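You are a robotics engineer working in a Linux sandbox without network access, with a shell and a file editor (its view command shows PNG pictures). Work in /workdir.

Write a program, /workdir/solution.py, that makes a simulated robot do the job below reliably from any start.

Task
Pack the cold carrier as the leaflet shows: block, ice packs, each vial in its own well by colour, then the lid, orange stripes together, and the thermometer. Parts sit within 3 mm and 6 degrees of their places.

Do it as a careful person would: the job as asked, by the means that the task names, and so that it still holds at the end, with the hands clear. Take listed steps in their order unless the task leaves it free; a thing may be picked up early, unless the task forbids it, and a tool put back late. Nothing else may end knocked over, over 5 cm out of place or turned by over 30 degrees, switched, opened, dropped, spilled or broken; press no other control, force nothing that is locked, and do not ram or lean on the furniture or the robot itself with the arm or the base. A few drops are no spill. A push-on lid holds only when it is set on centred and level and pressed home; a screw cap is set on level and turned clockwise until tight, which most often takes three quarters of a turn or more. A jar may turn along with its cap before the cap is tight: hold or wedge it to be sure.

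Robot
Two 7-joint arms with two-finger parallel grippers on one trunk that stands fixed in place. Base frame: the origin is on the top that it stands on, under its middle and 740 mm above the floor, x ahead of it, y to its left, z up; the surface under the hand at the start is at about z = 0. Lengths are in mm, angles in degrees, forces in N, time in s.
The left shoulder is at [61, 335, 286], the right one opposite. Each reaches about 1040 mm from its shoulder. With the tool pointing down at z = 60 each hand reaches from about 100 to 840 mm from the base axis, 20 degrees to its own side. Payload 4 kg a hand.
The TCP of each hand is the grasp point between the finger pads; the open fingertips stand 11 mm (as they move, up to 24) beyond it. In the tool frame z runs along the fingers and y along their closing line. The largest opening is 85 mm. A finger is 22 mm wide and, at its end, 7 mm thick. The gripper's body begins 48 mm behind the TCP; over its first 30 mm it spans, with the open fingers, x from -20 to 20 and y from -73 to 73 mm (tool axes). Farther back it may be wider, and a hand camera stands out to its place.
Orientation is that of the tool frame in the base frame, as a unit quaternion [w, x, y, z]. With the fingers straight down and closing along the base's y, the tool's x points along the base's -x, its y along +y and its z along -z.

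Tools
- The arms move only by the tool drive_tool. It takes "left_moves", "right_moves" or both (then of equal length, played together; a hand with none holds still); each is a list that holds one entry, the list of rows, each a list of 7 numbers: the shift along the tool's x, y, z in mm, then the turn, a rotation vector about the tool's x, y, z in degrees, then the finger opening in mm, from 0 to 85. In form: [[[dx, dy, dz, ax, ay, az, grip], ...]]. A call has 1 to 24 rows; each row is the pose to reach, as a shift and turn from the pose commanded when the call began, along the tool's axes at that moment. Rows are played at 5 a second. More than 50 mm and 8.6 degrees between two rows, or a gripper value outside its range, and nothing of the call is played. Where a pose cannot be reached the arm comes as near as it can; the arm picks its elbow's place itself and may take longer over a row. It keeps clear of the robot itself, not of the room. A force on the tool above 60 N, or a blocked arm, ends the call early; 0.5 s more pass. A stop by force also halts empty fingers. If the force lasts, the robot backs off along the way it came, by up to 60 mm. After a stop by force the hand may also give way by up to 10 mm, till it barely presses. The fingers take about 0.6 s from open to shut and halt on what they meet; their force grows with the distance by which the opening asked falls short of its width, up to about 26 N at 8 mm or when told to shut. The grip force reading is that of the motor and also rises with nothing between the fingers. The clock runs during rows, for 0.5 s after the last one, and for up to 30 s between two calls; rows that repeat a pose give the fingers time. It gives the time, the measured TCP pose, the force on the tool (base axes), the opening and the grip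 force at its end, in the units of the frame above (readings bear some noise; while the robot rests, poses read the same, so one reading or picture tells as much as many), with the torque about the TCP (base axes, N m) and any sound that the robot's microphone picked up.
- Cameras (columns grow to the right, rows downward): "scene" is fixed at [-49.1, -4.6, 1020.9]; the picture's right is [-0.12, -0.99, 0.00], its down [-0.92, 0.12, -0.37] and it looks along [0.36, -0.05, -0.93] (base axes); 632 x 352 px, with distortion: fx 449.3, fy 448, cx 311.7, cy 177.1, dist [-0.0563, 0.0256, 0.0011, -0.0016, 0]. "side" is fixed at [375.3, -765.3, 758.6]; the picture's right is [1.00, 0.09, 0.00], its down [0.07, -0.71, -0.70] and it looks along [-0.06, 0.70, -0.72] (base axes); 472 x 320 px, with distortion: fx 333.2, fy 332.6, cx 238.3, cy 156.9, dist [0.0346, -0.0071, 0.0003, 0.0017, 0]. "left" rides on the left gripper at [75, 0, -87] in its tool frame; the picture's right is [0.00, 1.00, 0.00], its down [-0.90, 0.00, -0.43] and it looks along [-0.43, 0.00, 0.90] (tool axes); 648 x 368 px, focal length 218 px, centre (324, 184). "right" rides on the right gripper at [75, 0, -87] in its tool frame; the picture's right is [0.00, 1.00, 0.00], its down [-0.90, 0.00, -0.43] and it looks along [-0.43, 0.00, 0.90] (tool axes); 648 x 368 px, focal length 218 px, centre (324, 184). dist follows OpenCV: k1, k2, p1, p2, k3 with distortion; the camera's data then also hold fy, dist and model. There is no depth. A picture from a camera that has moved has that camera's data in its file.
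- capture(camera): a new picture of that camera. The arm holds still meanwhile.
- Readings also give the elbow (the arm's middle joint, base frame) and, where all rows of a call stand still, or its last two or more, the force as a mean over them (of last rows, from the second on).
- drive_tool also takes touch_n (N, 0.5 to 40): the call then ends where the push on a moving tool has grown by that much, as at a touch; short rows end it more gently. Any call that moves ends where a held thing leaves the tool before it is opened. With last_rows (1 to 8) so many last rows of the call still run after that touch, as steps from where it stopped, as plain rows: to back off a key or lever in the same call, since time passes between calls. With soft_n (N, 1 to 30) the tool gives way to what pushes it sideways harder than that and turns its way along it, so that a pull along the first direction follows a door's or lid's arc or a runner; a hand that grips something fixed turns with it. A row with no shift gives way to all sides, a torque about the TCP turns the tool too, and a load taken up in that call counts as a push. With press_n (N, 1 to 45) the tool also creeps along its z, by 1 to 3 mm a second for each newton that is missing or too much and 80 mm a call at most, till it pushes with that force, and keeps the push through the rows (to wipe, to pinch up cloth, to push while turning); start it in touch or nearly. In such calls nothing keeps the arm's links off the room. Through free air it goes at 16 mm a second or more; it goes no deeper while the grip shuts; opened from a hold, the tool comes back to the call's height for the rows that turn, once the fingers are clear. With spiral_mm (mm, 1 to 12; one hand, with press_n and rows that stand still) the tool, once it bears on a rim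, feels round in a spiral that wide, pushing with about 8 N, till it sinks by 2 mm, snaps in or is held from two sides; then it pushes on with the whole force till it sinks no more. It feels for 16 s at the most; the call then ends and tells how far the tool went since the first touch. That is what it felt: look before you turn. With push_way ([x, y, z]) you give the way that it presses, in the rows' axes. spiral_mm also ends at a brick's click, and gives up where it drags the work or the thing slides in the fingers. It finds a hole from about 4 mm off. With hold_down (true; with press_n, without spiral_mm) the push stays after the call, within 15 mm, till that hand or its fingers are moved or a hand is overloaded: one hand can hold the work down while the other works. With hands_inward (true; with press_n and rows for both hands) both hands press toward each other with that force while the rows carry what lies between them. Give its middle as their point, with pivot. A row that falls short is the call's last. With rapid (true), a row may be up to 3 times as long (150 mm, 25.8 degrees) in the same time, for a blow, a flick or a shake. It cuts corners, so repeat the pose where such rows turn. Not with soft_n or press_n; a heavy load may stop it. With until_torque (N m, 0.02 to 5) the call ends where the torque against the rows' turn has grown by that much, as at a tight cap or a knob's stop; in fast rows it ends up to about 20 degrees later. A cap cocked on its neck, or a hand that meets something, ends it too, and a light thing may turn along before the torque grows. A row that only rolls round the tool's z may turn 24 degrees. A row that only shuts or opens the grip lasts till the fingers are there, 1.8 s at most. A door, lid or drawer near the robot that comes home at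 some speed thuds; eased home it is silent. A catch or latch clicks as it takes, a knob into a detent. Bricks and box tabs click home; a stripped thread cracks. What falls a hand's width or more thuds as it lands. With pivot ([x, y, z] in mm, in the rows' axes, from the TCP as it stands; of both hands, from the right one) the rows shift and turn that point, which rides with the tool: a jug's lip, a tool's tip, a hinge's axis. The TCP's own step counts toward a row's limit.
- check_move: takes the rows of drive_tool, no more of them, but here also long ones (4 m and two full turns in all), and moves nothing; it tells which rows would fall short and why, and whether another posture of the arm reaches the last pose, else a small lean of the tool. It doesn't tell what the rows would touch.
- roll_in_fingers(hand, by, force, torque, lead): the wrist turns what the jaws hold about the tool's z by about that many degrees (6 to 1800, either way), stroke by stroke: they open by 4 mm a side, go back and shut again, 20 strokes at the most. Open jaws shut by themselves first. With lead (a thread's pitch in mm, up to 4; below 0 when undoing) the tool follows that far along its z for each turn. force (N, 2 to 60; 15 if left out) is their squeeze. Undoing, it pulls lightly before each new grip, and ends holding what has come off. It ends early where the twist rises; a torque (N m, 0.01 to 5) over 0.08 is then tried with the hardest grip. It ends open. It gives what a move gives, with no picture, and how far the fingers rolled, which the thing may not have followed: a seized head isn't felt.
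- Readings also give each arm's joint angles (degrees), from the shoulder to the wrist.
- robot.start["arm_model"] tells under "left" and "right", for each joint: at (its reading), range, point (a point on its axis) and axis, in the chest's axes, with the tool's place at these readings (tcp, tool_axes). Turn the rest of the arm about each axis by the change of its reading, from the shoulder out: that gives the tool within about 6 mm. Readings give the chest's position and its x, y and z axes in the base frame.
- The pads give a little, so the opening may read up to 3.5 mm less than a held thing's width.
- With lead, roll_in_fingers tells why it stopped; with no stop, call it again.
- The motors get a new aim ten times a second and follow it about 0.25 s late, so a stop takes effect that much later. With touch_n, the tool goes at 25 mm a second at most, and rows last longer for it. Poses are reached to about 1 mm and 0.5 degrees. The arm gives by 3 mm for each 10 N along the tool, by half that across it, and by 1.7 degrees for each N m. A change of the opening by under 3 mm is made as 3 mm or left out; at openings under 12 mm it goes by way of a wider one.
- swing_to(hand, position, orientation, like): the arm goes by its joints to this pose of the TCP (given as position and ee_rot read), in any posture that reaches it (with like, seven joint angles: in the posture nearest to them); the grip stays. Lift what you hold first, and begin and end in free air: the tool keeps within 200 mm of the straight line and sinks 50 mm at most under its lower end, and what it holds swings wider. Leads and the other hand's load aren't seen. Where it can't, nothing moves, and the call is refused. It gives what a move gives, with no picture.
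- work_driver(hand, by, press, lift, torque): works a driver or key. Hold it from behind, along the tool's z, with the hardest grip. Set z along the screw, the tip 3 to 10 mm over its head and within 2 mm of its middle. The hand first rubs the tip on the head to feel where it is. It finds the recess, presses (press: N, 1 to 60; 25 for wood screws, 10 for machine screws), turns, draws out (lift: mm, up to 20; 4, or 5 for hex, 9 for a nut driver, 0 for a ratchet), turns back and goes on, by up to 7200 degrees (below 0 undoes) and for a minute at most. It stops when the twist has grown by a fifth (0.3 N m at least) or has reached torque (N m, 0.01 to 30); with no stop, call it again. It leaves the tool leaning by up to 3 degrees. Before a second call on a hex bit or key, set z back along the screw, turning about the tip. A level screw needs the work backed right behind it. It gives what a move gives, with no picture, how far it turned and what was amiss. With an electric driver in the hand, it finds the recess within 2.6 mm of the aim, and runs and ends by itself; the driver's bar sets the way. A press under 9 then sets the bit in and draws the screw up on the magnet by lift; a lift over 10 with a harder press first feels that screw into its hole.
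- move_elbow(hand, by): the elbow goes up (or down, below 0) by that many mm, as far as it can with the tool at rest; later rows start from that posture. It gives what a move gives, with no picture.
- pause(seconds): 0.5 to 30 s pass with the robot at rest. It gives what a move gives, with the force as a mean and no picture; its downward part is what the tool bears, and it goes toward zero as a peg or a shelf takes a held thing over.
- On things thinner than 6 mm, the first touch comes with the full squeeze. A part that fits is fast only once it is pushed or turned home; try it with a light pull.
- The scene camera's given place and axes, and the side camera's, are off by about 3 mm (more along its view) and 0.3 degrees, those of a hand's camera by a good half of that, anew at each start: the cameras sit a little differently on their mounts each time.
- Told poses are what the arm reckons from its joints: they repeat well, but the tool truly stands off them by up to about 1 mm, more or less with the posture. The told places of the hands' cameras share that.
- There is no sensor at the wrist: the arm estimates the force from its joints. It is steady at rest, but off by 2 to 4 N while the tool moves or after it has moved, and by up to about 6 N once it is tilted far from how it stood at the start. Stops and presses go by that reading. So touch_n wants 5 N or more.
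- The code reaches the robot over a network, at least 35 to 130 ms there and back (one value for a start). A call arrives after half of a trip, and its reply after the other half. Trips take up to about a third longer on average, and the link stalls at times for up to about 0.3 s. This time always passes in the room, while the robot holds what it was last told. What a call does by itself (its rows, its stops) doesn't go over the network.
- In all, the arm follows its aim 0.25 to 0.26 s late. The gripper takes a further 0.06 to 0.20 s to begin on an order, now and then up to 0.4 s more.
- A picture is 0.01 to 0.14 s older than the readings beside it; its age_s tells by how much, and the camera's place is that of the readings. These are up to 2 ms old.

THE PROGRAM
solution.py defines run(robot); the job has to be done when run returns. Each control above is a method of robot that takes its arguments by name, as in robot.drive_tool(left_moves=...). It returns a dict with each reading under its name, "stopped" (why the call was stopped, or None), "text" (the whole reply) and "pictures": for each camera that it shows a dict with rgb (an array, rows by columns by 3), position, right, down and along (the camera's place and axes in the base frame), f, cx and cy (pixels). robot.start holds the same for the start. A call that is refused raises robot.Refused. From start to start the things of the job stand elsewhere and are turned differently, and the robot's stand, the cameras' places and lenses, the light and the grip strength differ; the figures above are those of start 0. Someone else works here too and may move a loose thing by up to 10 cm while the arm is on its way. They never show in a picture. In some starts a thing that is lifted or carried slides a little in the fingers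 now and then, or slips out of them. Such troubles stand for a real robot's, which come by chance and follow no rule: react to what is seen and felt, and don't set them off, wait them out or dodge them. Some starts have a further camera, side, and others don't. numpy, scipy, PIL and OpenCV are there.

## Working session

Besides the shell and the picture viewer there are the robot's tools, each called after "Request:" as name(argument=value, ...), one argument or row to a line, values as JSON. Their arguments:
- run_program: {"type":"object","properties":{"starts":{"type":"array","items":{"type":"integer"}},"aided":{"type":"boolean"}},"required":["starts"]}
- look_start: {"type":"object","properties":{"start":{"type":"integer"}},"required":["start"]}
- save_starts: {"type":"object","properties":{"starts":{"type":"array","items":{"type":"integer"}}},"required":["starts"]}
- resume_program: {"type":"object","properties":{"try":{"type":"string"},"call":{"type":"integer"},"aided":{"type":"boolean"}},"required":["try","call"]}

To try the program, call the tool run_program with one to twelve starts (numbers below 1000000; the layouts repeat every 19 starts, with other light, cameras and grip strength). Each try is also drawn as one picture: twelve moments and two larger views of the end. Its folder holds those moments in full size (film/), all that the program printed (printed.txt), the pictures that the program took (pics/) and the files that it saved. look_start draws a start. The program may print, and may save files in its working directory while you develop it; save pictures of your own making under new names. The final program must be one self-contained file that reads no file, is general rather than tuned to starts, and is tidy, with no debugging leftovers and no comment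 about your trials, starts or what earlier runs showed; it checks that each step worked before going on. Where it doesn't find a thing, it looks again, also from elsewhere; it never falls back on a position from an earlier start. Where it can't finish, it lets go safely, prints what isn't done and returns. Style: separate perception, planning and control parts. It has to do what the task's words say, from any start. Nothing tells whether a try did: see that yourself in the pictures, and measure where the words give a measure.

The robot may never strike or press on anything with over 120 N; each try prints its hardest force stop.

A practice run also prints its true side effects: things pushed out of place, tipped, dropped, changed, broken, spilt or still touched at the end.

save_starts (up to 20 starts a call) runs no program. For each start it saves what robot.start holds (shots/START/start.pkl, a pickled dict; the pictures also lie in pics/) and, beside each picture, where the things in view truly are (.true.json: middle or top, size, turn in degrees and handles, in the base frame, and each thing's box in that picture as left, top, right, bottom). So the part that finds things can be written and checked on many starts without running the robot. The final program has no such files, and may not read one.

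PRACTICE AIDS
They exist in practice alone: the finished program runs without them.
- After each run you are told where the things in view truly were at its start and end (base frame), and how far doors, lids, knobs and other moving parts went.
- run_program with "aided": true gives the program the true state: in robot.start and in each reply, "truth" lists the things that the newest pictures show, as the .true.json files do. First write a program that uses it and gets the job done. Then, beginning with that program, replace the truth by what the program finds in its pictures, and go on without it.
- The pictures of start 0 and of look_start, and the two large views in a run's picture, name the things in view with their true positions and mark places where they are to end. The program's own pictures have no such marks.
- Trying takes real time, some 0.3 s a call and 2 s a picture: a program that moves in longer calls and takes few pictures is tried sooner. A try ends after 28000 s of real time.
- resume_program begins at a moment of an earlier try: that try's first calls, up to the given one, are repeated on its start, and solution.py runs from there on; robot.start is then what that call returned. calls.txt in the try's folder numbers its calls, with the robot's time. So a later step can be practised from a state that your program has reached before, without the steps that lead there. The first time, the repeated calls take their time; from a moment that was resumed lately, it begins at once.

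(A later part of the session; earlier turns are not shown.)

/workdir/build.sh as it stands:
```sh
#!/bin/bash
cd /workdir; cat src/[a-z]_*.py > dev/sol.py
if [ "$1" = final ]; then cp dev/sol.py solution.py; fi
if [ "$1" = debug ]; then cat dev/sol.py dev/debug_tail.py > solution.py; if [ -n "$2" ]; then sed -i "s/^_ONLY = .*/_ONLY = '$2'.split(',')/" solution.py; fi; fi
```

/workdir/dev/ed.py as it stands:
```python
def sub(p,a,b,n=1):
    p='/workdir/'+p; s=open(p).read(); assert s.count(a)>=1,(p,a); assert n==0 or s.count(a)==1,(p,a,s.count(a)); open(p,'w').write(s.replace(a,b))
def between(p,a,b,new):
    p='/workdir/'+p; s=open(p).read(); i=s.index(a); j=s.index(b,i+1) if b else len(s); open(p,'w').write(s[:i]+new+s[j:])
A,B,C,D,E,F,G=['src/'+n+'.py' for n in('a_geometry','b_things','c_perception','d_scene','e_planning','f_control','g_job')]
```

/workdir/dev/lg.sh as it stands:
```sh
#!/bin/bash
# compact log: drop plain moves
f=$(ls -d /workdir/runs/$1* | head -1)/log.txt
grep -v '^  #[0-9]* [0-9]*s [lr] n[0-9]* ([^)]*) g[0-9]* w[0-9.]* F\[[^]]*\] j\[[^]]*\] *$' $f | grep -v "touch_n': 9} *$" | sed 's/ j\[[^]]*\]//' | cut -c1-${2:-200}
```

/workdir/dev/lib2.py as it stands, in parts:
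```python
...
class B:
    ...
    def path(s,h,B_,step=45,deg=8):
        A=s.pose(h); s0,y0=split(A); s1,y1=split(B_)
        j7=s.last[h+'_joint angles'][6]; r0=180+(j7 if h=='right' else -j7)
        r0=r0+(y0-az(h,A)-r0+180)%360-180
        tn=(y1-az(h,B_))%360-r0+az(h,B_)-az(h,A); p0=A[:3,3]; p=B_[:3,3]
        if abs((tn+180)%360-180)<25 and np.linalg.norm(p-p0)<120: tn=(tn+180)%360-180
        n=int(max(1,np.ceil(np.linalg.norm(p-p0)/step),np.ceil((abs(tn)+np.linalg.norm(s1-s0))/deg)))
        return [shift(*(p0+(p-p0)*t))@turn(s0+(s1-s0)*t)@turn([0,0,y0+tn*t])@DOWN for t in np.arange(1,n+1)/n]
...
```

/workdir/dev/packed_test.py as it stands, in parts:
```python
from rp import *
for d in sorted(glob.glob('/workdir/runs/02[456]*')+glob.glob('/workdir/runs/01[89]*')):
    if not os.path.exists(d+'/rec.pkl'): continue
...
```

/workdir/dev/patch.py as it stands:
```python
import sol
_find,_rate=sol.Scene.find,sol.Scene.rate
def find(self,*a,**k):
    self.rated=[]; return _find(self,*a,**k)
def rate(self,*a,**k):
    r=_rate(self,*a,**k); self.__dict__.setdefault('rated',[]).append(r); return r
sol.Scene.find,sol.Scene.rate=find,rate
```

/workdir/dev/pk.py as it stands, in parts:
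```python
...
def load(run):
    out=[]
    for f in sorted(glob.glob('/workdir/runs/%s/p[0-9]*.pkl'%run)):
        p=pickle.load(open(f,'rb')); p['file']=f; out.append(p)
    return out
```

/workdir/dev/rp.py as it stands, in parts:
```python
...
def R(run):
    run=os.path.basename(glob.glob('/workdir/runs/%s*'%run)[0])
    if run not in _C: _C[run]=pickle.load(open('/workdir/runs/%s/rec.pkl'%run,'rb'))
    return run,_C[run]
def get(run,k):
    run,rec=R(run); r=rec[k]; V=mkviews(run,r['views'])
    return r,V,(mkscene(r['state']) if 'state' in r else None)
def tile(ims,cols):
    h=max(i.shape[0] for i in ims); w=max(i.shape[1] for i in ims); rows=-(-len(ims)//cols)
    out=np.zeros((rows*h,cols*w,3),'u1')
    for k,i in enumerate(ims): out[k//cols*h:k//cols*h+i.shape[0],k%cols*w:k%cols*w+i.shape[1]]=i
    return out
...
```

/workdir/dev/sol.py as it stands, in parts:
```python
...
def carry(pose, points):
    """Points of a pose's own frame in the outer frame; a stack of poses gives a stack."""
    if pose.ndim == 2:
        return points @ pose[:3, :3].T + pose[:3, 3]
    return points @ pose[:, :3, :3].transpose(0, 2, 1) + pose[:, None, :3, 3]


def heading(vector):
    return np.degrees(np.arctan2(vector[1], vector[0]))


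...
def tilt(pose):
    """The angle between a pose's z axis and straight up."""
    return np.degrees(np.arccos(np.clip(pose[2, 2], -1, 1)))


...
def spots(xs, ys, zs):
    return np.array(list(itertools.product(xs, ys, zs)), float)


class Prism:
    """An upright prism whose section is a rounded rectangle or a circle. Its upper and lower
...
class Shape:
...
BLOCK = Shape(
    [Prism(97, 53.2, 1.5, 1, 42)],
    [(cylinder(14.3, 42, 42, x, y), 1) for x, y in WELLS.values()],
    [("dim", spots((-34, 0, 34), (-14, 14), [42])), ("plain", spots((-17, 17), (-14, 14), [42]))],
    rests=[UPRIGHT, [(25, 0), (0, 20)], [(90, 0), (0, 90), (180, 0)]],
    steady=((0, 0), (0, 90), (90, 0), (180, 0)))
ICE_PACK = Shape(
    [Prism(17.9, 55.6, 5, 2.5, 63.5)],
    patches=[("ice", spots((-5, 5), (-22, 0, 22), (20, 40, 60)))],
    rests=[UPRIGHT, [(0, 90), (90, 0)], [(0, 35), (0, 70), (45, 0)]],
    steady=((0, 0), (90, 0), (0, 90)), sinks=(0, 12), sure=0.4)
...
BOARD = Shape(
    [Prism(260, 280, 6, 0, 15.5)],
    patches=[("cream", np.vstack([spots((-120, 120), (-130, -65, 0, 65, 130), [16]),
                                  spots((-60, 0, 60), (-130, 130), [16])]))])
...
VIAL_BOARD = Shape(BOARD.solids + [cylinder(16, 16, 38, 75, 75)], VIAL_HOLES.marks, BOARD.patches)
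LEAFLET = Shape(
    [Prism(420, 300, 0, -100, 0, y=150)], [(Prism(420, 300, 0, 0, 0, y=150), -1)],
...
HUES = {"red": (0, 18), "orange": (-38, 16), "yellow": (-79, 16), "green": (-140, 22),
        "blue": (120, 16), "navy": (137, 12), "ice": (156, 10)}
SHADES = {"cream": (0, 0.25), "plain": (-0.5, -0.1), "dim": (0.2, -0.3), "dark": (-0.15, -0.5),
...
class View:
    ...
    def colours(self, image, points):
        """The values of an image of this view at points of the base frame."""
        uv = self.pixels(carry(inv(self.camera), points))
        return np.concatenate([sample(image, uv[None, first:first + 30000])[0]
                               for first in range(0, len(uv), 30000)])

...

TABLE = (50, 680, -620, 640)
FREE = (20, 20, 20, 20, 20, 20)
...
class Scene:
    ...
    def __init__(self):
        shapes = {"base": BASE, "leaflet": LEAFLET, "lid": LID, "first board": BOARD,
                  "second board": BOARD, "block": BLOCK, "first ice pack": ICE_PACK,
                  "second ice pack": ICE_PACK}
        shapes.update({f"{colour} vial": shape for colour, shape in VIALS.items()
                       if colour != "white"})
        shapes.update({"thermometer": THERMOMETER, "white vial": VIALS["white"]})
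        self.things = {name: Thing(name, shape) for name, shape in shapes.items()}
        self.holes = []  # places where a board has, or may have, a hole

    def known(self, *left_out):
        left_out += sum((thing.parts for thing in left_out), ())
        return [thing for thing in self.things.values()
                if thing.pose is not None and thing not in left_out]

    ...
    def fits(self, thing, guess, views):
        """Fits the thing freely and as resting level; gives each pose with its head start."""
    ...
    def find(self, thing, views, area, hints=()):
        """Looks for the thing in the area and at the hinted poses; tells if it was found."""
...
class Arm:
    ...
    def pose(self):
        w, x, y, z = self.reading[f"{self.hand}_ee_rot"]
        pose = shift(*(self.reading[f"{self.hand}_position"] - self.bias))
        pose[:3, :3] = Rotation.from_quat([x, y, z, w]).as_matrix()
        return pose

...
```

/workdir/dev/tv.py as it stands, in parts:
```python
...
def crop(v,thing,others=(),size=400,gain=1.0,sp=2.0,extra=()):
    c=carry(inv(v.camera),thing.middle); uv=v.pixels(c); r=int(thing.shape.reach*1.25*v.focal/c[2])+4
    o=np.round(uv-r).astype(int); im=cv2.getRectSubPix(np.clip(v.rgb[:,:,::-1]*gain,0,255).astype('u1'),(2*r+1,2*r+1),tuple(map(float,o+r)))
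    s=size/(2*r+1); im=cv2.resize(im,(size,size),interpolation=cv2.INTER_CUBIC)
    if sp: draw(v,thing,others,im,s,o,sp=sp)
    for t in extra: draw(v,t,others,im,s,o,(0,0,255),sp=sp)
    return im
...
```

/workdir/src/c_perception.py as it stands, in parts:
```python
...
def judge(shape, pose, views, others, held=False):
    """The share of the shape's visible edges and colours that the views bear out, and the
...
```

Request:
run_program(
  starts=[115,118,119,120,121,122],
  aided=true,
)

```text
start 115: the program ran to its end; ended at 721 s after 477 calls; force stops 0; side effects: none; picture: runs/027_start115/film.png
truly, at the start (base frame, mm): cold carrier base middle [445.0, 147.0, 26.0], turned 101.0 degrees; cold block middle [450.0, -17.0, 37.0], turned -170.0 degrees; cold carrier lid middle [447.0, 408.0, 63.0], turned -90.0 degrees; frozen vial middle [362.0, -33.0, 29.0], turned -90.0 degrees; frozen vial middle [362.0, -108.0, 29.0], turned -90.0 degrees; frozen vial middle [362.0, -183.0, 29.0], turned -90.0 degrees; frozen vial middle [297.0, -33.0, 29.0], turned -90.0 degrees; frozen vial middle [297.0, -108.0, 29.0], turned -90.0 degrees; frozen vial middle [191.0, -167.0, 25.0], turned 2.0 degrees; ice pack middle [307.0, 458.0, 37.0], turned -90.0 degrees; ice pack middle [307.0, 358.0, 37.0], turned -90.0 degrees; dial thermometer middle [462.0, -183.0, 28.0], turned -90.0 degrees; ice pack board middle [387.0, 408.0, 8.0], turned -90.0 degrees; vial board middle [387.0, -108.0, 19.0], turned -90.0 degrees; cold carrier leaflet middle [644.0, 150.0, 133.0], turned -90.0 degrees; teal t-shirt middle [404.0, 680.0, 49.0], its own corners (two of the hem, then the upper outer ends) [[413.0, 587.0, 10.0], [385.0, 690.0, 7.0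], [534.0, 599.0, 17.0], [344.0, 612.0, 6.0]], the middle of its top edge [436.0, 789.0, 10.0], 12% lying open
truly, at the end (base frame, mm): cold carrier base middle [445.0, 147.0, 26.0], turned 101.0 degrees; cold block middle [445.0, 147.0, 45.0], turned -79.0 degrees; cold carrier lid middle [446.0, 146.0, 89.0], turned 101.0 degrees; frozen vial middle [459.0, 150.0, 65.0], turned -63.0 degrees; frozen vial middle [453.0, 183.0, 65.0], turned -40.0 degrees; frozen vial middle [438.0, 111.0, 65.0], turned -81.0 degrees; frozen vial middle [432.0, 144.0, 65.0], turned -67.0 degrees; frozen vial middle [425.0, 177.0, 65.0], turned -79.0 degrees; frozen vial middle [466.0, 116.0, 65.0], turned 57.0 degrees; ice pack middle [458.0, 80.0, 49.0], turned -79.0 degrees; ice pack middle [432.0, 213.0, 49.0], turned -79.0 degrees; dial thermometer middle [402.0, 196.0, 102.0], turned 101.0 degrees; teal t-shirt middle [402.0, 680.0, 49.0], its own corners (two of the hem, then the upper outer ends) [[410.0, 587.0, 10.0], [383.0, 690.0, 7.0], [532.0, 599.0, 17.0], [342.0, 611.0, 6.0]], the middle of its top edge [434.0, 789.0, 10.0], 12% lying open; laundry basket middle [424.0, 688.0, 43.0], turned 0.0 degrees; ice pack board middle [387.0, 408.0, 8.0], turned -90.0 degrees
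Trying again: the first ice pack has slipped.
Trying again: the fingers met something on the way to the first ice pack.
Trying again: the first ice pack doesn't find its hole.
The carrier is packed.
calls 477 time 720.5 cpu 87

start 118: the program ran to its end; ended at 496 s after 364 calls; force stops 0; side effects: none; picture: runs/027_start118/film.png
truly, at the start (base frame, mm): cold carrier base middle [325.0, -77.0, 26.0], turned -4.0 degrees; cold block middle [396.0, -228.0, 37.0], turned 110.0 degrees; cold carrier lid middle [399.0, 201.0, 63.0], turned 1.0 degrees; frozen vial middle [297.0, -290.0, 29.0], turned -78.0 degrees; frozen vial middle [313.0, -363.0, 29.0], turned -78.0 degrees; frozen vial middle [328.0, -437.0, 29.0], turned -78.0 degrees; frozen vial middle [233.0, -304.0, 29.0], turned -78.0 degrees; frozen vial middle [249.0, -377.0, 29.0], turned -78.0 degrees; frozen vial middle [193.0, -444.0, 25.0], turned -61.0 degrees; ice pack middle [250.0, 219.0, 37.0], turned -90.0 degrees; ice pack middle [249.0, 119.0, 37.0], turned -90.0 degrees; dial thermometer middle [426.0, -416.0, 28.0], turned -78.0 degrees; cold carrier leaflet middle [594.0, -100.0, 133.0], turned -90.0 degrees; ice pack board middle [330.0, 169.0, 8.0], turned -90.0 degrees
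truly, at the end (base frame, mm): cold carrier base middle [325.0, -77.0, 26.0], turned -4.0 degrees; cold block middle [326.0, -76.0, 45.0], turned 176.0 degrees; cold carrier lid middle [326.0, -76.0, 89.0], turned -4.0 degrees; frozen vial middle [325.0, -90.0, 65.0], turned -30.0 degrees; frozen vial middle [358.0, -92.0, 65.0], turned 13.0 degrees; frozen vial middle [293.0, -60.0, 65.0], turned -34.0 degrees; frozen vial middle [327.0, -63.0, 65.0], turned -43.0 degrees; frozen vial middle [361.0, -65.0, 65.0], turned -60.0 degrees; frozen vial middle [290.0, -88.0, 65.0], turned 75.0 degrees; ice pack middle [392.0, -81.0, 49.0], turned 176.0 degrees; ice pack middle [257.0, -72.0, 49.0], turned 176.0 degrees; dial thermometer middle [384.0, -45.0, 102.0], turned -4.0 degrees; teal t-shirt middle [354.0, 430.0, 49.0], its own corners (two of the hem, then the upper outer ends) [[363.0, 337.0, 10.0], [335.0, 440.0, 7.0], [484.0, 349.0, 17.0], [294.0, 362.0, 6.0]], the middle of its top edge [386.0, 539.0, 10.0], 12% lying open; laundry basket middle [377.0, 438.0, 43.0], turned 0.0 degrees; vial board middle [337.0, -358.0, 19.0], turned -78.0 degrees
The carrier is packed.
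calls 364 time 495.9 cpu 74

start 119: the program ran to its end; ended at 613 s after 449 calls; force stops 0; side effects: none; picture: runs/027_start119/film.png
truly, at the start (base frame, mm): cold carrier base middle [390.0, -51.0, 26.0], turned 25.0 degrees; cold block middle [440.0, -238.0, 37.0], turned -44.0 degrees; cold carrier lid middle [448.0, 211.0, 63.0], turned -92.0 degrees; frozen vial middle [362.0, -233.0, 29.0], turned -90.0 degrees; frozen vial middle [362.0, -308.0, 29.0], turned -90.0 degrees; frozen vial middle [396.0, -479.0, 25.0], turned -11.0 degrees; frozen vial middle [297.0, -233.0, 29.0], turned -90.0 degrees; frozen vial middle [297.0, -308.0, 29.0], turned -90.0 degrees; frozen vial middle [359.0, -471.0, 25.0], turned 147.0 degrees; ice pack middle [309.0, 266.0, 37.0], turned -92.0 degrees; ice pack middle [306.0, 166.0, 37.0], turned -92.0 degrees; dial thermometer middle [462.0, -383.0, 28.0], turned -90.0 degrees; ice pack board middle [388.0, 213.0, 8.0], turned -92.0 degrees; cold carrier leaflet middle [644.0, -50.0, 133.0], turned -90.0 degrees; vial board middle [387.0, -308.0, 19.0], turned -90.0 degrees; teal t-shirt middle [404.0, 480.0, 49.0], its own corners (two of the hem, then the upper outer ends) [[413.0, 387.0, 10.0], [385.0, 490.0, 7.0], [534.0, 399.0, 17.0], [344.0, 412.0, 6.0]], the middle of its top edge [436.0, 589.0, 10.0], 12% lying open
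truly, at the end (base frame, mm): cold carrier base middle [390.0, -51.0, 26.0], turned 25.0 degrees; cold block middle [389.0, -51.0, 45.0], turned 25.0 degrees; cold carrier lid middle [389.0, -51.0, 89.0], turned 26.0 degrees; frozen vial middle [395.0, -63.0, 65.0], turned -31.0 degrees; frozen vial middle [426.0, -49.0, 65.0], turned -47.0 degrees; frozen vial middle [353.0, -53.0, 65.0], turned 59.0 degrees; frozen vial middle [383.0, -38.0, 65.0], turned -68.0 degrees; frozen vial middle [414.0, -24.0, 65.0], turned -37.0 degrees; frozen vial middle [364.0, -78.0, 65.0], turned -156.0 degrees; ice pack middle [451.0, -22.0, 49.0], turned -154.0 degrees; ice pack middle [328.0, -81.0, 49.0], turned -155.0 degrees; dial thermometer middle [425.0, 4.0, 102.0], turned 25.0 degrees; teal t-shirt middle [404.0, 480.0, 49.0], its own corners (two of the hem, then the upper outer ends) [[413.0, 387.0, 10.0], [385.0, 490.0, 7.0], [534.0, 399.0, 17.0], [344.0, 412.0, 6.0]], the middle of its top edge [436.0, 589.0, 10.0], 12% lying open; laundry basket middle [427.0, 488.0, 43.0], turned 0.0 degrees; vial board middle [387.0, -309.0, 19.0], turned -90.0 degrees
Trying again: the block has slipped.
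Trying again: the block has slipped.
The carrier is packed.
calls 449 time 613.2 cpu 96

start 120: the program ran to its end; ended at 465 s after 362 calls; force stops 0; side effects: none; picture: runs/027_start120/film.png
truly, at the start (base frame, mm): cold carrier base middle [413.0, -72.0, 26.0], turned 5.0 degrees; cold block middle [448.0, -246.0, 37.0], turned 69.0 degrees; cold carrier lid middle [472.0, 213.0, 63.0], turned -89.0 degrees; frozen vial middle [362.0, -233.0, 29.0], turned -90.0 degrees; frozen vial middle [362.0, -308.0, 29.0], turned -90.0 degrees; frozen vial middle [362.0, -383.0, 29.0], turned -90.0 degrees; frozen vial middle [297.0, -233.0, 29.0], turned -90.0 degrees; frozen vial middle [297.0, -308.0, 29.0], turned -90.0 degrees; frozen vial middle [320.0, -448.0, 25.0], turned -157.0 degrees; ice pack middle [302.0, 257.0, 37.0], turned -89.0 degrees; ice pack middle [304.0, 157.0, 37.0], turned -89.0 degrees; dial thermometer middle [462.0, -383.0, 28.0], turned -90.0 degrees; vial board middle [387.0, -308.0, 19.0], turned -90.0 degrees; cold carrier leaflet middle [646.0, -33.0, 133.0], turned -90.0 degrees; ice pack board middle [383.0, 208.0, 8.0], turned -89.0 degrees
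truly, at the end (base frame, mm): cold carrier base middle [413.0, -72.0, 26.0], turned 5.0 degrees; cold block middle [413.0, -71.0, 45.0], turned 5.0 degrees; cold carrier lid middle [413.0, -71.0, 89.0], turned 5.0 degrees; frozen vial middle [414.0, -85.0, 65.0], turned -72.0 degrees; frozen vial middle [448.0, -82.0, 65.0], turned -44.0 degrees; frozen vial middle [378.0, -60.0, 65.0], turned -46.0 degrees; frozen vial middle [412.0, -58.0, 65.0], turned -82.0 degrees; frozen vial middle [445.0, -54.0, 65.0], turned -70.0 degrees; frozen vial middle [380.0, -88.0, 65.0], turned -41.0 degrees; ice pack middle [481.0, -67.0, 49.0], turned -176.0 degrees; ice pack middle [346.0, -78.0, 49.0], turned -175.0 degrees; dial thermometer middle [467.0, -32.0, 102.0], turned 3.0 degrees; teal t-shirt middle [404.0, 480.0, 49.0], its own corners (two of the hem, then the upper outer ends) [[413.0, 387.0, 10.0], [385.0, 490.0, 7.0], [534.0, 399.0, 17.0], [344.0, 412.0, 6.0]], the middle of its top edge [436.0, 589.0, 10.0], 12% lying open; laundry basket middle [427.0, 488.0, 43.0], turned 0.0 degrees; vial board middle [387.0, -308.0, 19.0], turned -90.0 degrees
The carrier is packed.
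calls 362 time 465.2 cpu 77

start 121: the program ran to its end; ended at 465 s after 361 calls; force stops 0; side effects: none; picture: runs/027_start121/film.png
truly, at the start (base frame, mm): cold carrier base middle [433.0, -50.0, 26.0], turned 70.0 degrees; cold block middle [348.0, -234.0, 37.0], turned 0.0 degrees; cold carrier lid middle [449.0, 216.0, 63.0], turned -89.0 degrees; frozen vial middle [313.0, -334.0, 29.0], turned 0.0 degrees; frozen vial middle [388.0, -334.0, 29.0], turned 0.0 degrees; frozen vial middle [349.0, -466.0, 25.0], turned -158.0 degrees; frozen vial middle [313.0, -399.0, 29.0], turned 0.0 degrees; frozen vial middle [388.0, -399.0, 29.0], turned 0.0 degrees; frozen vial middle [239.0, -370.0, 25.0], turned -164.0 degrees; ice pack middle [308.0, 263.0, 37.0], turned -89.0 degrees; ice pack middle [310.0, 163.0, 37.0], turned -89.0 degrees; dial thermometer middle [463.0, -234.0, 28.0], turned 0.0 degrees; cold carrier leaflet middle [644.0, -50.0, 133.0], turned -90.0 degrees; ice pack board middle [389.0, 215.0, 8.0], turned -89.0 degrees; vial board middle [388.0, -309.0, 19.0], turned 0.0 degrees
truly, at the end (base frame, mm): cold carrier base middle [433.0, -50.0, 26.0], turned 70.0 degrees; cold block middle [433.0, -50.0, 45.0], turned 70.0 degrees; cold carrier lid middle [434.0, -51.0, 89.0], turned 70.0 degrees; frozen vial middle [447.0, -54.0, 65.0], turned 5.0 degrees; frozen vial middle [458.0, -22.0, 65.0], turned 32.0 degrees; frozen vial middle [408.0, -77.0, 65.0], turned -98.0 degrees; frozen vial middle [421.0, -45.0, 65.0], turned 63.0 degrees; frozen vial middle [432.0, -13.0, 65.0], turned 50.0 degrees; frozen vial middle [435.0, -86.0, 65.0], turned -176.0 degrees; ice pack middle [457.0, 14.0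, 49.0], turned -110.0 degrees; ice pack middle [409.0, -114.0, 49.0], turned -110.0 degrees; dial thermometer middle [421.0, 14.0, 102.0], turned 70.0 degrees; teal t-shirt middle [404.0, 480.0, 49.0], its own corners (two of the hem, then the upper outer ends) [[413.0, 387.0, 10.0], [385.0, 490.0, 7.0], [534.0, 399.0, 17.0], [344.0, 412.0, 6.0]], the middle of its top edge [436.0, 589.0, 10.0], 12% lying open; laundry basket middle [427.0, 488.0, 43.0], turned 0.0 degrees; vial board middle [387.0, -309.0, 19.0], turned 0.0 degrees
The carrier is packed.
calls 361 time 465.0 cpu 73

start 122: the program ran to its end; ended at 475 s after 358 calls; force stops 0; side effects: none; picture: runs/027_start122/film.png
truly, at the start (base frame, mm): cold carrier base middle [357.0, 193.0, 26.0], turned -7.0 degrees; cold block middle [473.0, -27.0, 37.0], turned -26.0 degrees; cold carrier lid middle [445.0, 419.0, 63.0], turned -88.0 degrees; frozen vial middle [360.0, -27.0, 29.0], turned -92.0 degrees; frozen vial middle [357.0, -102.0, 29.0], turned -92.0 degrees; frozen vial middle [375.0, -256.0, 25.0], turned 59.0 degrees; frozen vial middle [295.0, -25.0, 29.0], turned -92.0 degrees; frozen vial middle [292.0, -100.0, 29.0], turned -92.0 degrees; frozen vial middle [203.0, -244.0, 25.0], turned -71.0 degrees; ice pack middle [303.0, 465.0, 37.0], turned -88.0 degrees; ice pack middle [306.0, 365.0, 37.0], turned -88.0 degrees; dial thermometer middle [455.0, -180.0, 28.0], turned -92.0 degrees; teal t-shirt middle [404.0, 680.0, 49.0], its own corners (two of the hem, then the upper outer ends) [[413.0, 587.0, 10.0], [385.0, 690.0, 7.0], [534.0, 599.0, 17.0], [344.0, 612.0, 6.0]], the middle of its top edge [436.0, 789.0, 10.0], 12% lying open; laundry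 basket middle [427.0, 688.0, 43.0], turned 0.0 degrees; vial board middle [382.0, -103.0, 19.0], turned -92.0 degrees; ice pack board middle [385.0, 417.0, 8.0], turned -88.0 degrees
truly, at the end (base frame, mm): cold carrier base middle [357.0, 193.0, 26.0], turned -7.0 degrees; cold block middle [357.0, 194.0, 45.0], turned -7.0 degrees; cold carrier lid middle [357.0, 193.0, 89.0], turned -7.0 degrees; frozen vial middle [356.0, 181.0, 65.0], turned -60.0 degrees; frozen vial middle [390.0, 176.0, 65.0], turned -81.0 degrees; frozen vial middle [325.0, 212.0, 65.0], turned 117.0 degrees; frozen vial middle [359.0, 207.0, 65.0], turned -58.0 degrees; frozen vial middle [392.0, 204.0, 65.0], turned -49.0 degrees; frozen vial middle [322.0, 184.0, 65.0], turned -24.0 degrees; ice pack middle [424.0, 184.0, 49.0], turned 173.0 degrees; ice pack middle [290.0, 202.0, 49.0], turned 173.0 degrees; dial thermometer middle [417.0, 220.0, 102.0], turned -6.0 degrees; teal t-shirt middle [404.0, 680.0, 49.0], its own corners (two of the hem, then the upper outer ends) [[413.0, 587.0, 10.0], [385.0, 690.0, 7.0], [534.0, 599.0, 17.0], [344.0, 612.0, 6.0]], the middle of its top edge [436.0, 789.0, 10.0], 12% lying open; laundry basket middle [427.0, 688.0, 43.0], turned 0.0 degrees; ice pack board middle [385.0, 417.0, 8.0], turned -88.0 degrees
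The carrier is packed.
calls 358 time 475.3 cpu 75
```

```bash
cd /workdir/dev; ./lg.sh 027_start115 160 | sed -n '/carry_out first ice/,/carry_out second/p' | grep -v "^== \(carry\|recov\|inspect\|let_go\|insert\|verify\)\|find.* base\|touch_n': 7} *$" ; echo; ./lg.sh 027_start119 160 | sed -n '/carry_out block/,/carry_out first/p' | grep -v "^== \(carry\|recov\|inspect\|let_go\|insert\|verify\)\|find.* base\|touch_n': 7} *$"
```

```text
find[20] first ice pack ok 0.56/0.43 hint 0.56 [308.2,457.5,35.7 t0.0 y89.7] err(1.2,-0.5,-1.3) true t0 y-90.0  0.6s
== pick left first ice pack c29 pick(308.2,457.5,78.5 l0 y180) place(458.0,79.1,91.7 l0 y-169) o40/32
  #88 130s l n15 (307.5,457.2,173.1 l0 y180) g0 w0.0 F[2, 0, 4]  STOP row 4 (left hand): the held thing left the tool
!! MISHAP the first ice pack has slipped
== seek first ice pack
find[21] first ice pack ok 0.56/0.45 hint 0.00 [308.6,496.0,23.6 t89.9 y80.8] err(1.6,1.0,-1.4) true t90 y-106.0  2.2s
find[22] first ice pack ok 0.58/0.13 hint 0.58 [308.9,497.0,28.9 t94.1 y-21.2] err(1.9,2.0,3.9) true t90 y-106.0  0.6s
== pick left first ice pack c203 pick(306.0,527.5,40.9 l50 y-100) place(460.7,64.9,78.6 l45 y-79) o78/70
  #107 153s l n6 (305.0,527.7,62.1 l50 y-100) g78 w78.1 F[0, 1, 6] {'touch_n': 9} STOP row 5 (left hand): touch
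!! MISHAP the fingers met something on the way to the first ice pack
find[23] first ice pack ok 0.54/0.50 hint 0.28 [306.9,492.1,29.2 t88.2 y164.8] err(-0.1,-2.9,4.2) true t90 y-106.0  1.1s
== pick right first ice pack c194 pick(308.7,464.7,43.6 l37 y-95) place(460.9,64.0,76.0 l55 y101) o71/70
load[24] kept 0.09 slid 0.47 foot moved [3.  0.2 1.4] turn [-0.   0.6  0. ] [457.4,78.1,106.3 t179.2 y100.5] err(1.4,-2.9,0.3) true t178 y-73.0 0.1s
   place (461.1,65.1,79.0 l55 y101)
  #136 207s r n18 (461.7,65.5,115.9 l56 y102) g0 w57.2 F[0, 1, 3] {'touch_n': 7} STOP row 5 (right hand): touch
  #137 209s r n6 (461.3,65.1,115.0 l56 y102) g0 w57.2 F[-3, -1, 12] {'press_n': 12}
  #138 225s r n6 (459.0,59.9,115.2 l55 y106) g0 w56.3 F[3, -1, 10] {'press_n': 12, 'spiral_mm': 4} {'the right tool went since the first touch': [-2.2, -5.5, 0.
load[26] kept 0.43 slid 0.56 foot moved [ 0.1  0.2 -0.6] turn [-0.  -2.2  0. ] [457.2,80.4,109.5 t178.2 y101.1] err(0.2,-2.6,0.5) true t176 y-76.0 0.1s
   place (461.0,66.2,79.5 l53 y101)
  #150 239s r n18 (460.7,67.4,116.2 l53 y101) g0 w56.3 F[-1, 2, 3] {'touch_n': 7} STOP row 4 (right hand): touch
  #151 241s r n6 (461.0,67.0,115.9 l53 y101) g0 w56.3 F[-3, -1, 12] {'press_n': 12}
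  #152 254s r n6 (462.0,72.4,104.6 l52 y98) g0 w56.1 F[0, 0, 2] {'press_n': 12, 'spiral_mm': 4} STOP row 6 (right hand): it sank and bears again, or is held fro
load[28] kept 0.11 slid 0.58 foot moved [-0.4 -0.4  1.4] turn [ 0.  10.1 -0. ] [459.1,76.5,110.2 t169.5 y101.1] err(1.1,-3.5,0.2) true t173 y-78.0 0.1s
   place (460.1,65.5,81.0 l63 y101)
  #165 268s r n18 (459.8,66.0,112.6 l63 y102) g0 w56.1 F[0, 1, 4] {'touch_n': 7} STOP row 5 (right hand): touch
  #166 270s r n6 (459.6,65.9,112.3 l63 y102) g0 w56.1 F[-2, -1, 11] {'press_n': 12}
  #167 287s r n6 (463.1,59.1,111.3 l64 y105) g0 w56.1 F[-5, 5, 9] {'press_n': 12, 'spiral_mm': 4} {'the right tool went since the first touch': [3.2, -7.0, -1.0
!! MISHAP the first ice pack doesn't find its hole
== set_down right c81 pick(465.7,56.5,202.9 l63 y105) place(252.1,100.1,24.4 l27 y-180) o0/70
  #173 299s r n23 (253.1,100.8,40.3 l27 y-180) g0 w56.1 F[0, 2, 3] {'touch_n': 6} STOP row 7 (right hand): touch
find[30] first ice pack ok 0.58/0.39 hint 0.30 [285.9,99.8,9.1 t90.1 y-178.1] err(-0.1,0.8,0.1) true t90 y-180.0  1.0s
== pick right first ice pack c175 pick(258.9,99.5,24.4 l35 y-179) place(460.0,65.6,76.1 l55 y101) o78/70
load[31] kept 0.27 slid 0.60 foot moved [0.1 0.1 0.2] turn [-0.   5.4  0. ] [457.6,77.4,110.0 t174.0 y100.6] err(0.6,-2.6,0.0) true t180 y-80.0 0.1s
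   place (460.1,64.8,75.2 l60 y101)
  #198 333s r n18 (459.9,65.2,110.3 l60 y101) g0 w56.1 F[-1, 1, 2] {'touch_n': 7} STOP row 4 (right hand): touch
  #199 335s r n6 (460.1,64.9,110.0 l61 y102) g0 w56.1 F[-1, -1, 11] {'press_n': 12}
  #200 352s r n6 (462.9,58.3,108.8 l61 y105) g0 w56.1 F[-2, 2, 8] {'press_n': 12, 'spiral_mm': 4} {'the right tool went since the first touch': [2.8, -6.8, -1.2
load[33] kept 0.37 slid 0.55 foot moved [ 0.2  0.  -1.1] turn [-0.  -5.2  0. ] [457.0,80.9,110.7 t175.5 y100.6] err(-0.0,-2.1,-0.3) true t172 y-80.0 0.1s
   place (459.9,65.0,76.1 l55 y101)
  #212 366s r n18 (460.0,65.4,111.9 l55 y101) g0 w56.1 F[1, 1, 1] {'touch_n': 7} STOP row 4 (right hand): touch
  #213 368s r n6 (460.1,65.1,111.6 l55 y101) g0 w56.1 F[0, -1, 11] {'press_n': 12}
  #214 374s r n6 (460.4,64.0,76.6 l53 y102) g0 w56.1 F[-1, 2, 4] {'press_n': 12, 'spiral_mm': 4} STOP row 6 (right hand): it sank and bears again, or is held fr
find[36] first ice pack ok 0.67/0.00 hint 0.67 [458.4,80.9,49.7 t180.0 y101.0] err(0.4,0.9,0.7) true t180 y-79.0  0.1s

find[15] block ok 0.78/0.47 hint 0.78 [440.3,-237.9,37.1 t0.0 y-43.6] err(0.3,0.1,0.1) true t0 y-44.0  0.6s
== pick right block c16 pick(440.3,-237.9,65.4 l0 y136) place(389.8,-51.3,73.2 l0 y-154) o76/68
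  #65 98s r n10 (375.1,-21.8,146.5 l0 y-154) g0 w0.0 F[-1, 0, 0]  STOP row 6 (right hand): the held thing left the tool
!! MISHAP the block has slipped
== seek block
find[16] block ok 0.53/0.29 hint 0.00 [453.5,-132.5,27.8 t90.0 y31.2] err(0.5,0.5,0.8) true t90 y32.0  2.9s
find[17] block ok 0.60/0.27 hint 0.60 [453.3,-132.6,26.1 t90.0 y31.4] err(0.3,0.4,-0.9) true t90 y32.0  0.7s
== pick left block c908 pick(445.0,-137.1,51.5 l45 y-149) place(237.6,-81.7,57.9 l45 y-135) o57/56
== set_down left c908 pick(445.0,-137.1,51.5 l45 y-149) place(237.6,-81.7,57.9 l45 y-135) o57/56
  #92 144s l n24 (237.8,-81.6,58.0 l45 y-135) g0 w42.0 F[0, -1, 0] {'touch_n': 6} STOP row 12 (left hand): touch
find[18] block ok 0.53/0.15 hint 0.53 [220.2,-100.0,48.5 t90.0 y-128.6] err(0.2,-0.0,-0.5) true t90 y135.0  0.6s
find[19] second ice pack NOT FOUND 0.27/0.27 hint 0.00 [312.9,212.1,58.2 t0.0 y137.8] err(6.9,46.1,21.2) true t0 y-92.0  1.1s
== pick right block c217 pick(232.5,-112.0,93.2 l45 y136) place(440.0,-215.3,53.7 l45 y90) o76/68
== set_down right c217 pick(232.5,-112.0,93.2 l45 y136) place(440.0,-215.3,53.7 l45 y90) o76/68
  #110 181s r n23 (439.3,-215.9,54.5 l45 y90) g0 w54.0 F[0, 0, -3] {'touch_n': 6} STOP row 11 (right hand): touch
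find[20] block ok 0.78/0.47 hint 0.78 [439.6,-259.6,37.0 t0.0 y-90.1] err(0.6,0.4,0.0) true t0 y-90.0  0.6s
== pick right block c20 pick(439.6,-259.6,65.3 l0 y90) place(389.8,-51.3,73.2 l0 y-154) o76/68
  #124 199s r n22 (436.2,-164.6,145.2 l0 y-171) g0 w0.0 F[-1, -2, 0]  STOP row 17 (right hand): the held thing left the tool
!! MISHAP the block has slipped
== seek block
find[21] block ok 0.66/0.39 hint 0.00 [439.7,-161.0,31.5 t28.1 y179.9] err(0.7,0.0,1.5) true t28 y0.0  1.9s
find[22] block ok 0.63/0.30 hint 0.63 [440.2,-161.1,31.4 t26.8 y180.0] err(1.2,-0.1,1.4) true t28 y0.0  0.6s
== pick right block c66 pick(442.9,-147.3,58.6 l29 y175) place(392.0,-50.2,75.4 l10 y-154) o69/68
load[23] kept 0.67 slid 0.69 foot moved [-0.3  0.  -0.3] turn [-0.  -0.4  0. ] [390.2,-51.3,98.8 t0.4 y-154.6] err(1.2,0.7,1.8) true t1 y25.0 0.1s
   place (393.0,-49.8,75.9 l10 y-155)
  #156 239s r n15 (392.8,-49.9,77.0 l10 y-154) g0 w54.0 F[-1, 1, -2] {'touch_n': 7} STOP row 14 (right hand): touch
find[26] block ok 0.80/0.00 hint 0.80 [389.8,-51.7,45.8 t0.7 y-154.6] err(-0.2,0.3,0.8) true t0 y25.0  0.1s
```

```bash
cd /workdir/dev; export OMP_NUM_THREADS=1 OPENBLAS_NUM_THREADS=1; cat > t1.py <<'E'
from rp import *
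ims=[]
for run,idx in (('027_start115',(10,11)),('027_start119',(10,11))):
    r,V,S=get(run,0)
    print([t for t in r['truth'] if 'basket' in t['name']])
    for i in idx: ims.append(V[i].rgb[:,:,::-1].astype('u1'))
cv2.imwrite('/workdir/view/rp.png',tile(ims,2))
import collections
c=collections.Counter()
for f in glob.glob('/workdir/shots/*/pics/*.true.json'):
    T=json.load(open(f)); T=T if isinstance(T,list) else T.get('things',T)
    for t in T: c[t['name']]+=1
print(c)
E
python t1.py
```

```text
[{'name': 'laundry basket', 'centre': [427.0, 688.0, 43.0], 'size': [286.0, 214.0, 85.0], 'yaw': 0.0, 'tilt': 0, 'foot_top_z': [0.0, 85.0]}]
[{'name': 'laundry basket', 'centre': [427.0, 488.0, 43.0], 'size': [286.0, 214.0, 85.0], 'yaw': 0.0, 'tilt': 0, 'foot_top_z': [0.0, 85.0]}]
Counter({'frozen vial': 3336, 'ice pack': 1112, 'cold carrier base': 556, 'cold block': 556, 'cold carrier lid': 556, 'dial thermometer': 556, 'vial board': 548, 'ice pack board': 544, 'cold carrier leaflet': 472, 'teal t-shirt': 244, 'laundry basket': 100})
```

View /workdir/view/rp.png

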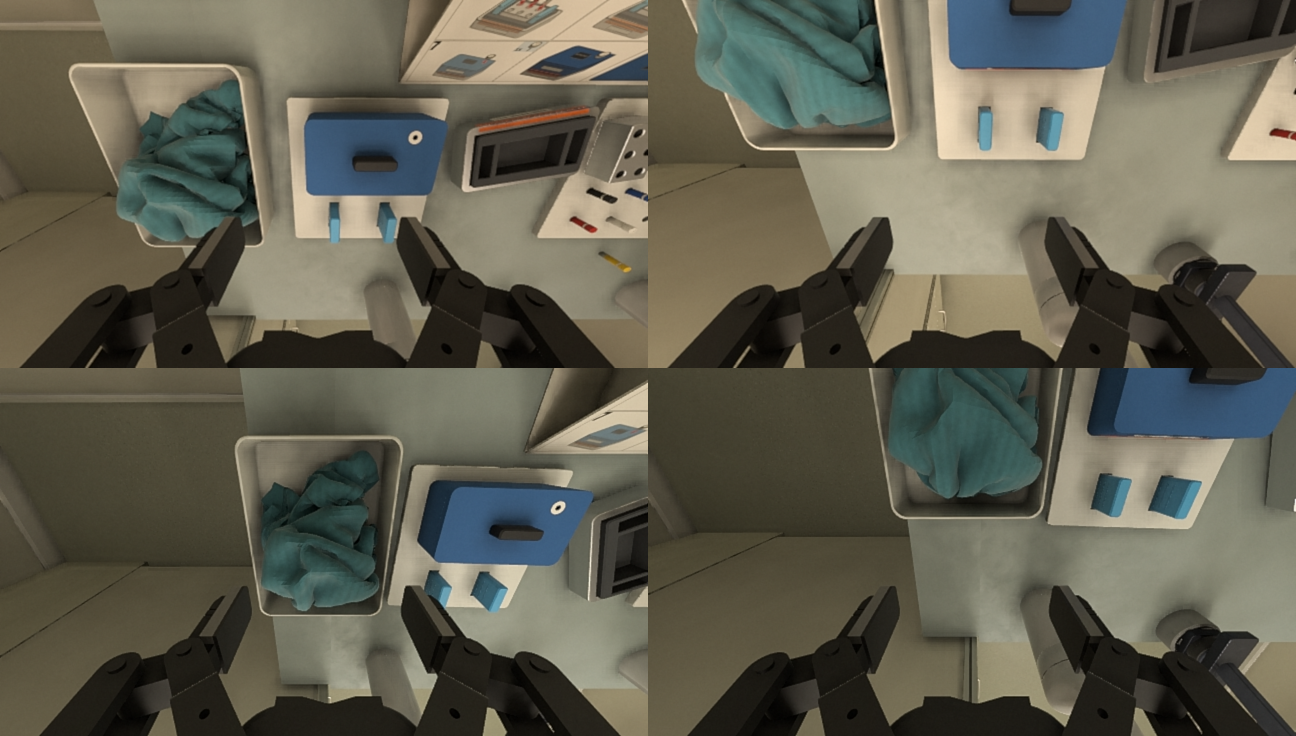

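```bash
cd /workdir/dev; export OMP_NUM_THREADS=1 OPENBLAS_NUM_THREADS=1; cat > e1.py <<'E'
from ed import *
sub(B,'''LEAFLET = Shape(''','''BASKET = Shape(
    [Prism(286, 214, 20, 0, 92)], [(Prism(286, 214, 20, 85, 85), -1), (Prism(277, 205, 16, 85, 85), 1)],
    [("teal", spots((-60, 0), (-40, 0, 40), [55]))], marks_only=True)
LEAFLET = Shape(''')
sub(C,'"ice": (156, 10)}','"ice": (156, 10), "teal": (180, 14)}')
sub(D,'TABLE = (50, 680, -620, 640)','TABLE = (50, 680, -620, 720)')
sub(D,'''"second board": BOARD, "block": BLOCK, "first ice pack": ICE_PACK,
                  "second ice pack": ICE_PACK}''','''"second board": BOARD, "basket": BASKET, "block": BLOCK,
                  "first ice pack": ICE_PACK, "second ice pack": ICE_PACK}''')
E
python e1.py; cd ..; ./build.sh; cd dev; cat > bk.py <<'E'
from rp import *
for d in sorted(glob.glob('/workdir/runs/02[4567]*')+glob.glob('/workdir/runs/01[89]*'))[int(sys.argv[1])::2]:
    if not os.path.exists(d+'/rec.pkl'): continue
    run,rec=R(os.path.basename(d)); r,V,S=get(run,5); th=S.things['basket']
    t=[t for q in rec for t in q['truth'] if 'basket' in t['name']]
    if not t: continue
    c=np.array(t[0]['centre']); P=spots((-60,0),(-40,0,40),[55])+c*[1,1,0]
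    v=min(V,key=lambda v:norm(v.eye-c)); z=v.colours(v.chroma.real,P)+1j*v.colours(v.chroma.imag,P); z=np.median(z.real)+1j*np.median(z.imag)
    t0=time.time(); ok=S.find(th,V,TABLE); sc,p=max(S.rated,key=lambda q:q[0])
    print(run[9:],'hue %.0f'%(np.angle(z,deg=True)%360),ok,'%.2f'%sc,(p[:2,3]-c[:2]).round(),'%.0f'%heading(p[:,0]),'%.0fs'%(time.time()-t0),end=' | ',flush=True)
E
python bk.py 0 > /tmp/a & python bk.py 1 > /tmp/b; wait; cat /tmp/a /tmp/b
```

```text
88 hue 168 True 0.71 [ 1. -1.] -180 1s | 92 hue 161 True 0.70 [ 0. -1.] -180 1s | 94 hue 169 True 0.77 [-0.  0.] -180 1s | 100 hue 168 True 0.48 [-0.  0.] 0 1s | 102 hue 161 True 0.68 [-1. -1.] -180 1s | 110 hue 161 True 0.66 [-1.  0.] -180 1s | 100 hue 168 True 0.54 [-1.  0.] 180 2s | 104 hue 162 True 0.57 [-1. -1.] 0 1s | 111 hue 167 True 0.73 [ 0. -0.] -180 1s | 104 hue 162 True 0.57 [-1. -2.] 0 1s | 107 hue 169 True 0.72 [ 0. -1.] -180 1s | 111 hue 167 True 0.72 [ 0. -0.] 180 1s | 113 hue 168 True 0.67 [ 0. -1.] -180 1s | 115 hue 167 True 0.68 [ 2. -1.] 180 1s | 117 hue 161 True 0.69 [0. 0.] 180 1s | 118 hue 158 True 0.59 [-0. -2.] 0 1s | 120 hue 163 True 0.69 [-0. -0.] -180 1s | 122 hue 168 True 0.69 [-1.  0.] -180 1s | 90 hue 168 True 0.67 [1. 1.] 0 1s | 93 hue 164 True 0.63 [-0.  0.] -180 1s | 96 hue 169 True 0.71 [-1. -0.] -180 1s | 101 hue 163 True 0.69 [-0.  0.] 180 1s | 103 hue 168 True 0.69 [-3. -0.] -180 1s | 95 hue 162 True 0.71 [-0.  0.] 180 1s | 105 hue 168 True 0.74 [-1.  0.] -180 1s | 109 hue 167 True 0.65 [-0.  1.] 0 1s | 101 hue 163 True 0.69 [ 0. -0.] 180 1s | 106 hue 159 True 0.65 [-0. -0.] -180 1s | 108 hue 162 True 0.66 [ 0. -1.] 180 1s | 112 hue 163 True 0.67 [-0.  0.] 180 1s | 114 hue 161 True 0.70 [-1. -1.] -180 1s | 116 hue 168 True 0.73 [-1. -0.] -180 1s | 115 hue 167 True 0.70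 [ 2. -1.] 180 1s | 119 hue 162 True 0.70 [-0. -1.] -180 1s | 121 hue 162 True 0.66 [-0.  1.] -180 1s | 
```

```bash
cd /workdir/dev; export OMP_NUM_THREADS=1 OPENBLAS_NUM_THREADS=1; sed -i 's/"teal": (180, 14)/"teal": (165, 14)/' ../src/c_perception.py; cd ..; ./build.sh; cd dev; cat > t1.py <<'E'
from rp import *
ims=[]
for run,k in (('027_start115',22),('027_start115',23),('025_start101',27)):
    r,V,S=get(run,k); th=S.things[r['name']]; O=S.known(th); S.find(th,V,r['area'],r['hints'])
    t=min([t for t in r['truth'] if t['name']=='ice pack'],key=lambda t:norm(th.middle-t['centre'])); print(t)
    print([(round(s,2),(carry(p,th.shape.middle)-t['centre']).round(1).tolist(),round(tilt(p))) for s,p in sorted(S.rated,key=lambda q:-q[0])[:5]])
    print([(b,round(judge(th.shape,p,V,O)[0],2),(carry(p,th.shape.middle)-t['centre']).round(1).tolist()) for b,p in S.fits(th,th.pose,V)], S.things['first board'].pose[2,3],S.things['second board'].pose[2,3])
    for v in V: ims.append(crop(v,th,O,400))
cv2.imwrite('/workdir/view/rp.png',tile(ims,3))
E
python t1.py
```

```text
{'name': 'ice pack', 'centre': [307.0, 495.0, 25.0], 'size': [18.0, 56.0, 66.0], 'yaw': -106.0, 'tilt': 90, 'foot_top_z': [16.0, 34.0]}
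[(np.float64(0.58), [1.9, 2.0, 3.9], 94), (np.float64(0.13), [2.6, -9.4, 10.6], 0), (np.float64(0.11), [-0.1, -21.6, 10.6], 0), (np.float64(0.09), [0.9, 18.2, 10.6], 0), (np.float64(0.05), [2.5, 18.3, 10.6], 0)]
[(0, np.float64(0.58), [1.9, 2.0, 3.9]), (0.08, np.float64(0.43), [1.6, 0.5, -1.4])] -0.26114935679915807 -0.9233662116370526
{'name': 'ice pack', 'centre': [307.0, 495.0, 25.0], 'size': [18.0, 56.0, 66.0], 'yaw': -106.0, 'tilt': 90, 'foot_top_z': [16.0, 34.0]}
[(np.float64(0.54), [-0.1, -2.9, 4.2], 88), (np.float64(0.53), [-0.4, -2.8, 1.7], 92), (np.float64(0.5), [-2.0, -3.5, 14.1], 90), (np.float64(0.41), [-0.2, -19.5, -1.5], 90), (np.float64(0.28), [-0.3, 14.2, 2.5], 97)]
[(0, np.float64(0.54), [-0.1, -2.9, 4.3]), (0.08, np.float64(0.43), [-0.3, -2.6, -1.4])] -0.26114935679915807 -0.9233662116370526
{'name': 'ice pack', 'centre': [324.0, 179.0, 25.0], 'size': [18.0, 56.0, 66.0], 'yaw': -164.0, 'tilt': 90, 'foot_top_z': [16.0, 34.0]}
[(np.float64(0.63), [-0.6, -3.4, 3.4], 86), (np.float64(0.25), [0.2, -16.5, 2.9], 4), (np.float64(0.24), [-0.4, 1.1, 11.8], 0), (np.float64(0.24), [-0.4, 1.1, 11.8], 0), (np.float64(0.19), [2.1, -19.3, 8.8], 5)]
[(0, np.float64(0.63), [-0.6, -3.4, 3.3]), (0.08, np.float64(0.47), [-0.7, -2.4, -0.2])] -0.37250134048237515 0.3183482262816246
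```

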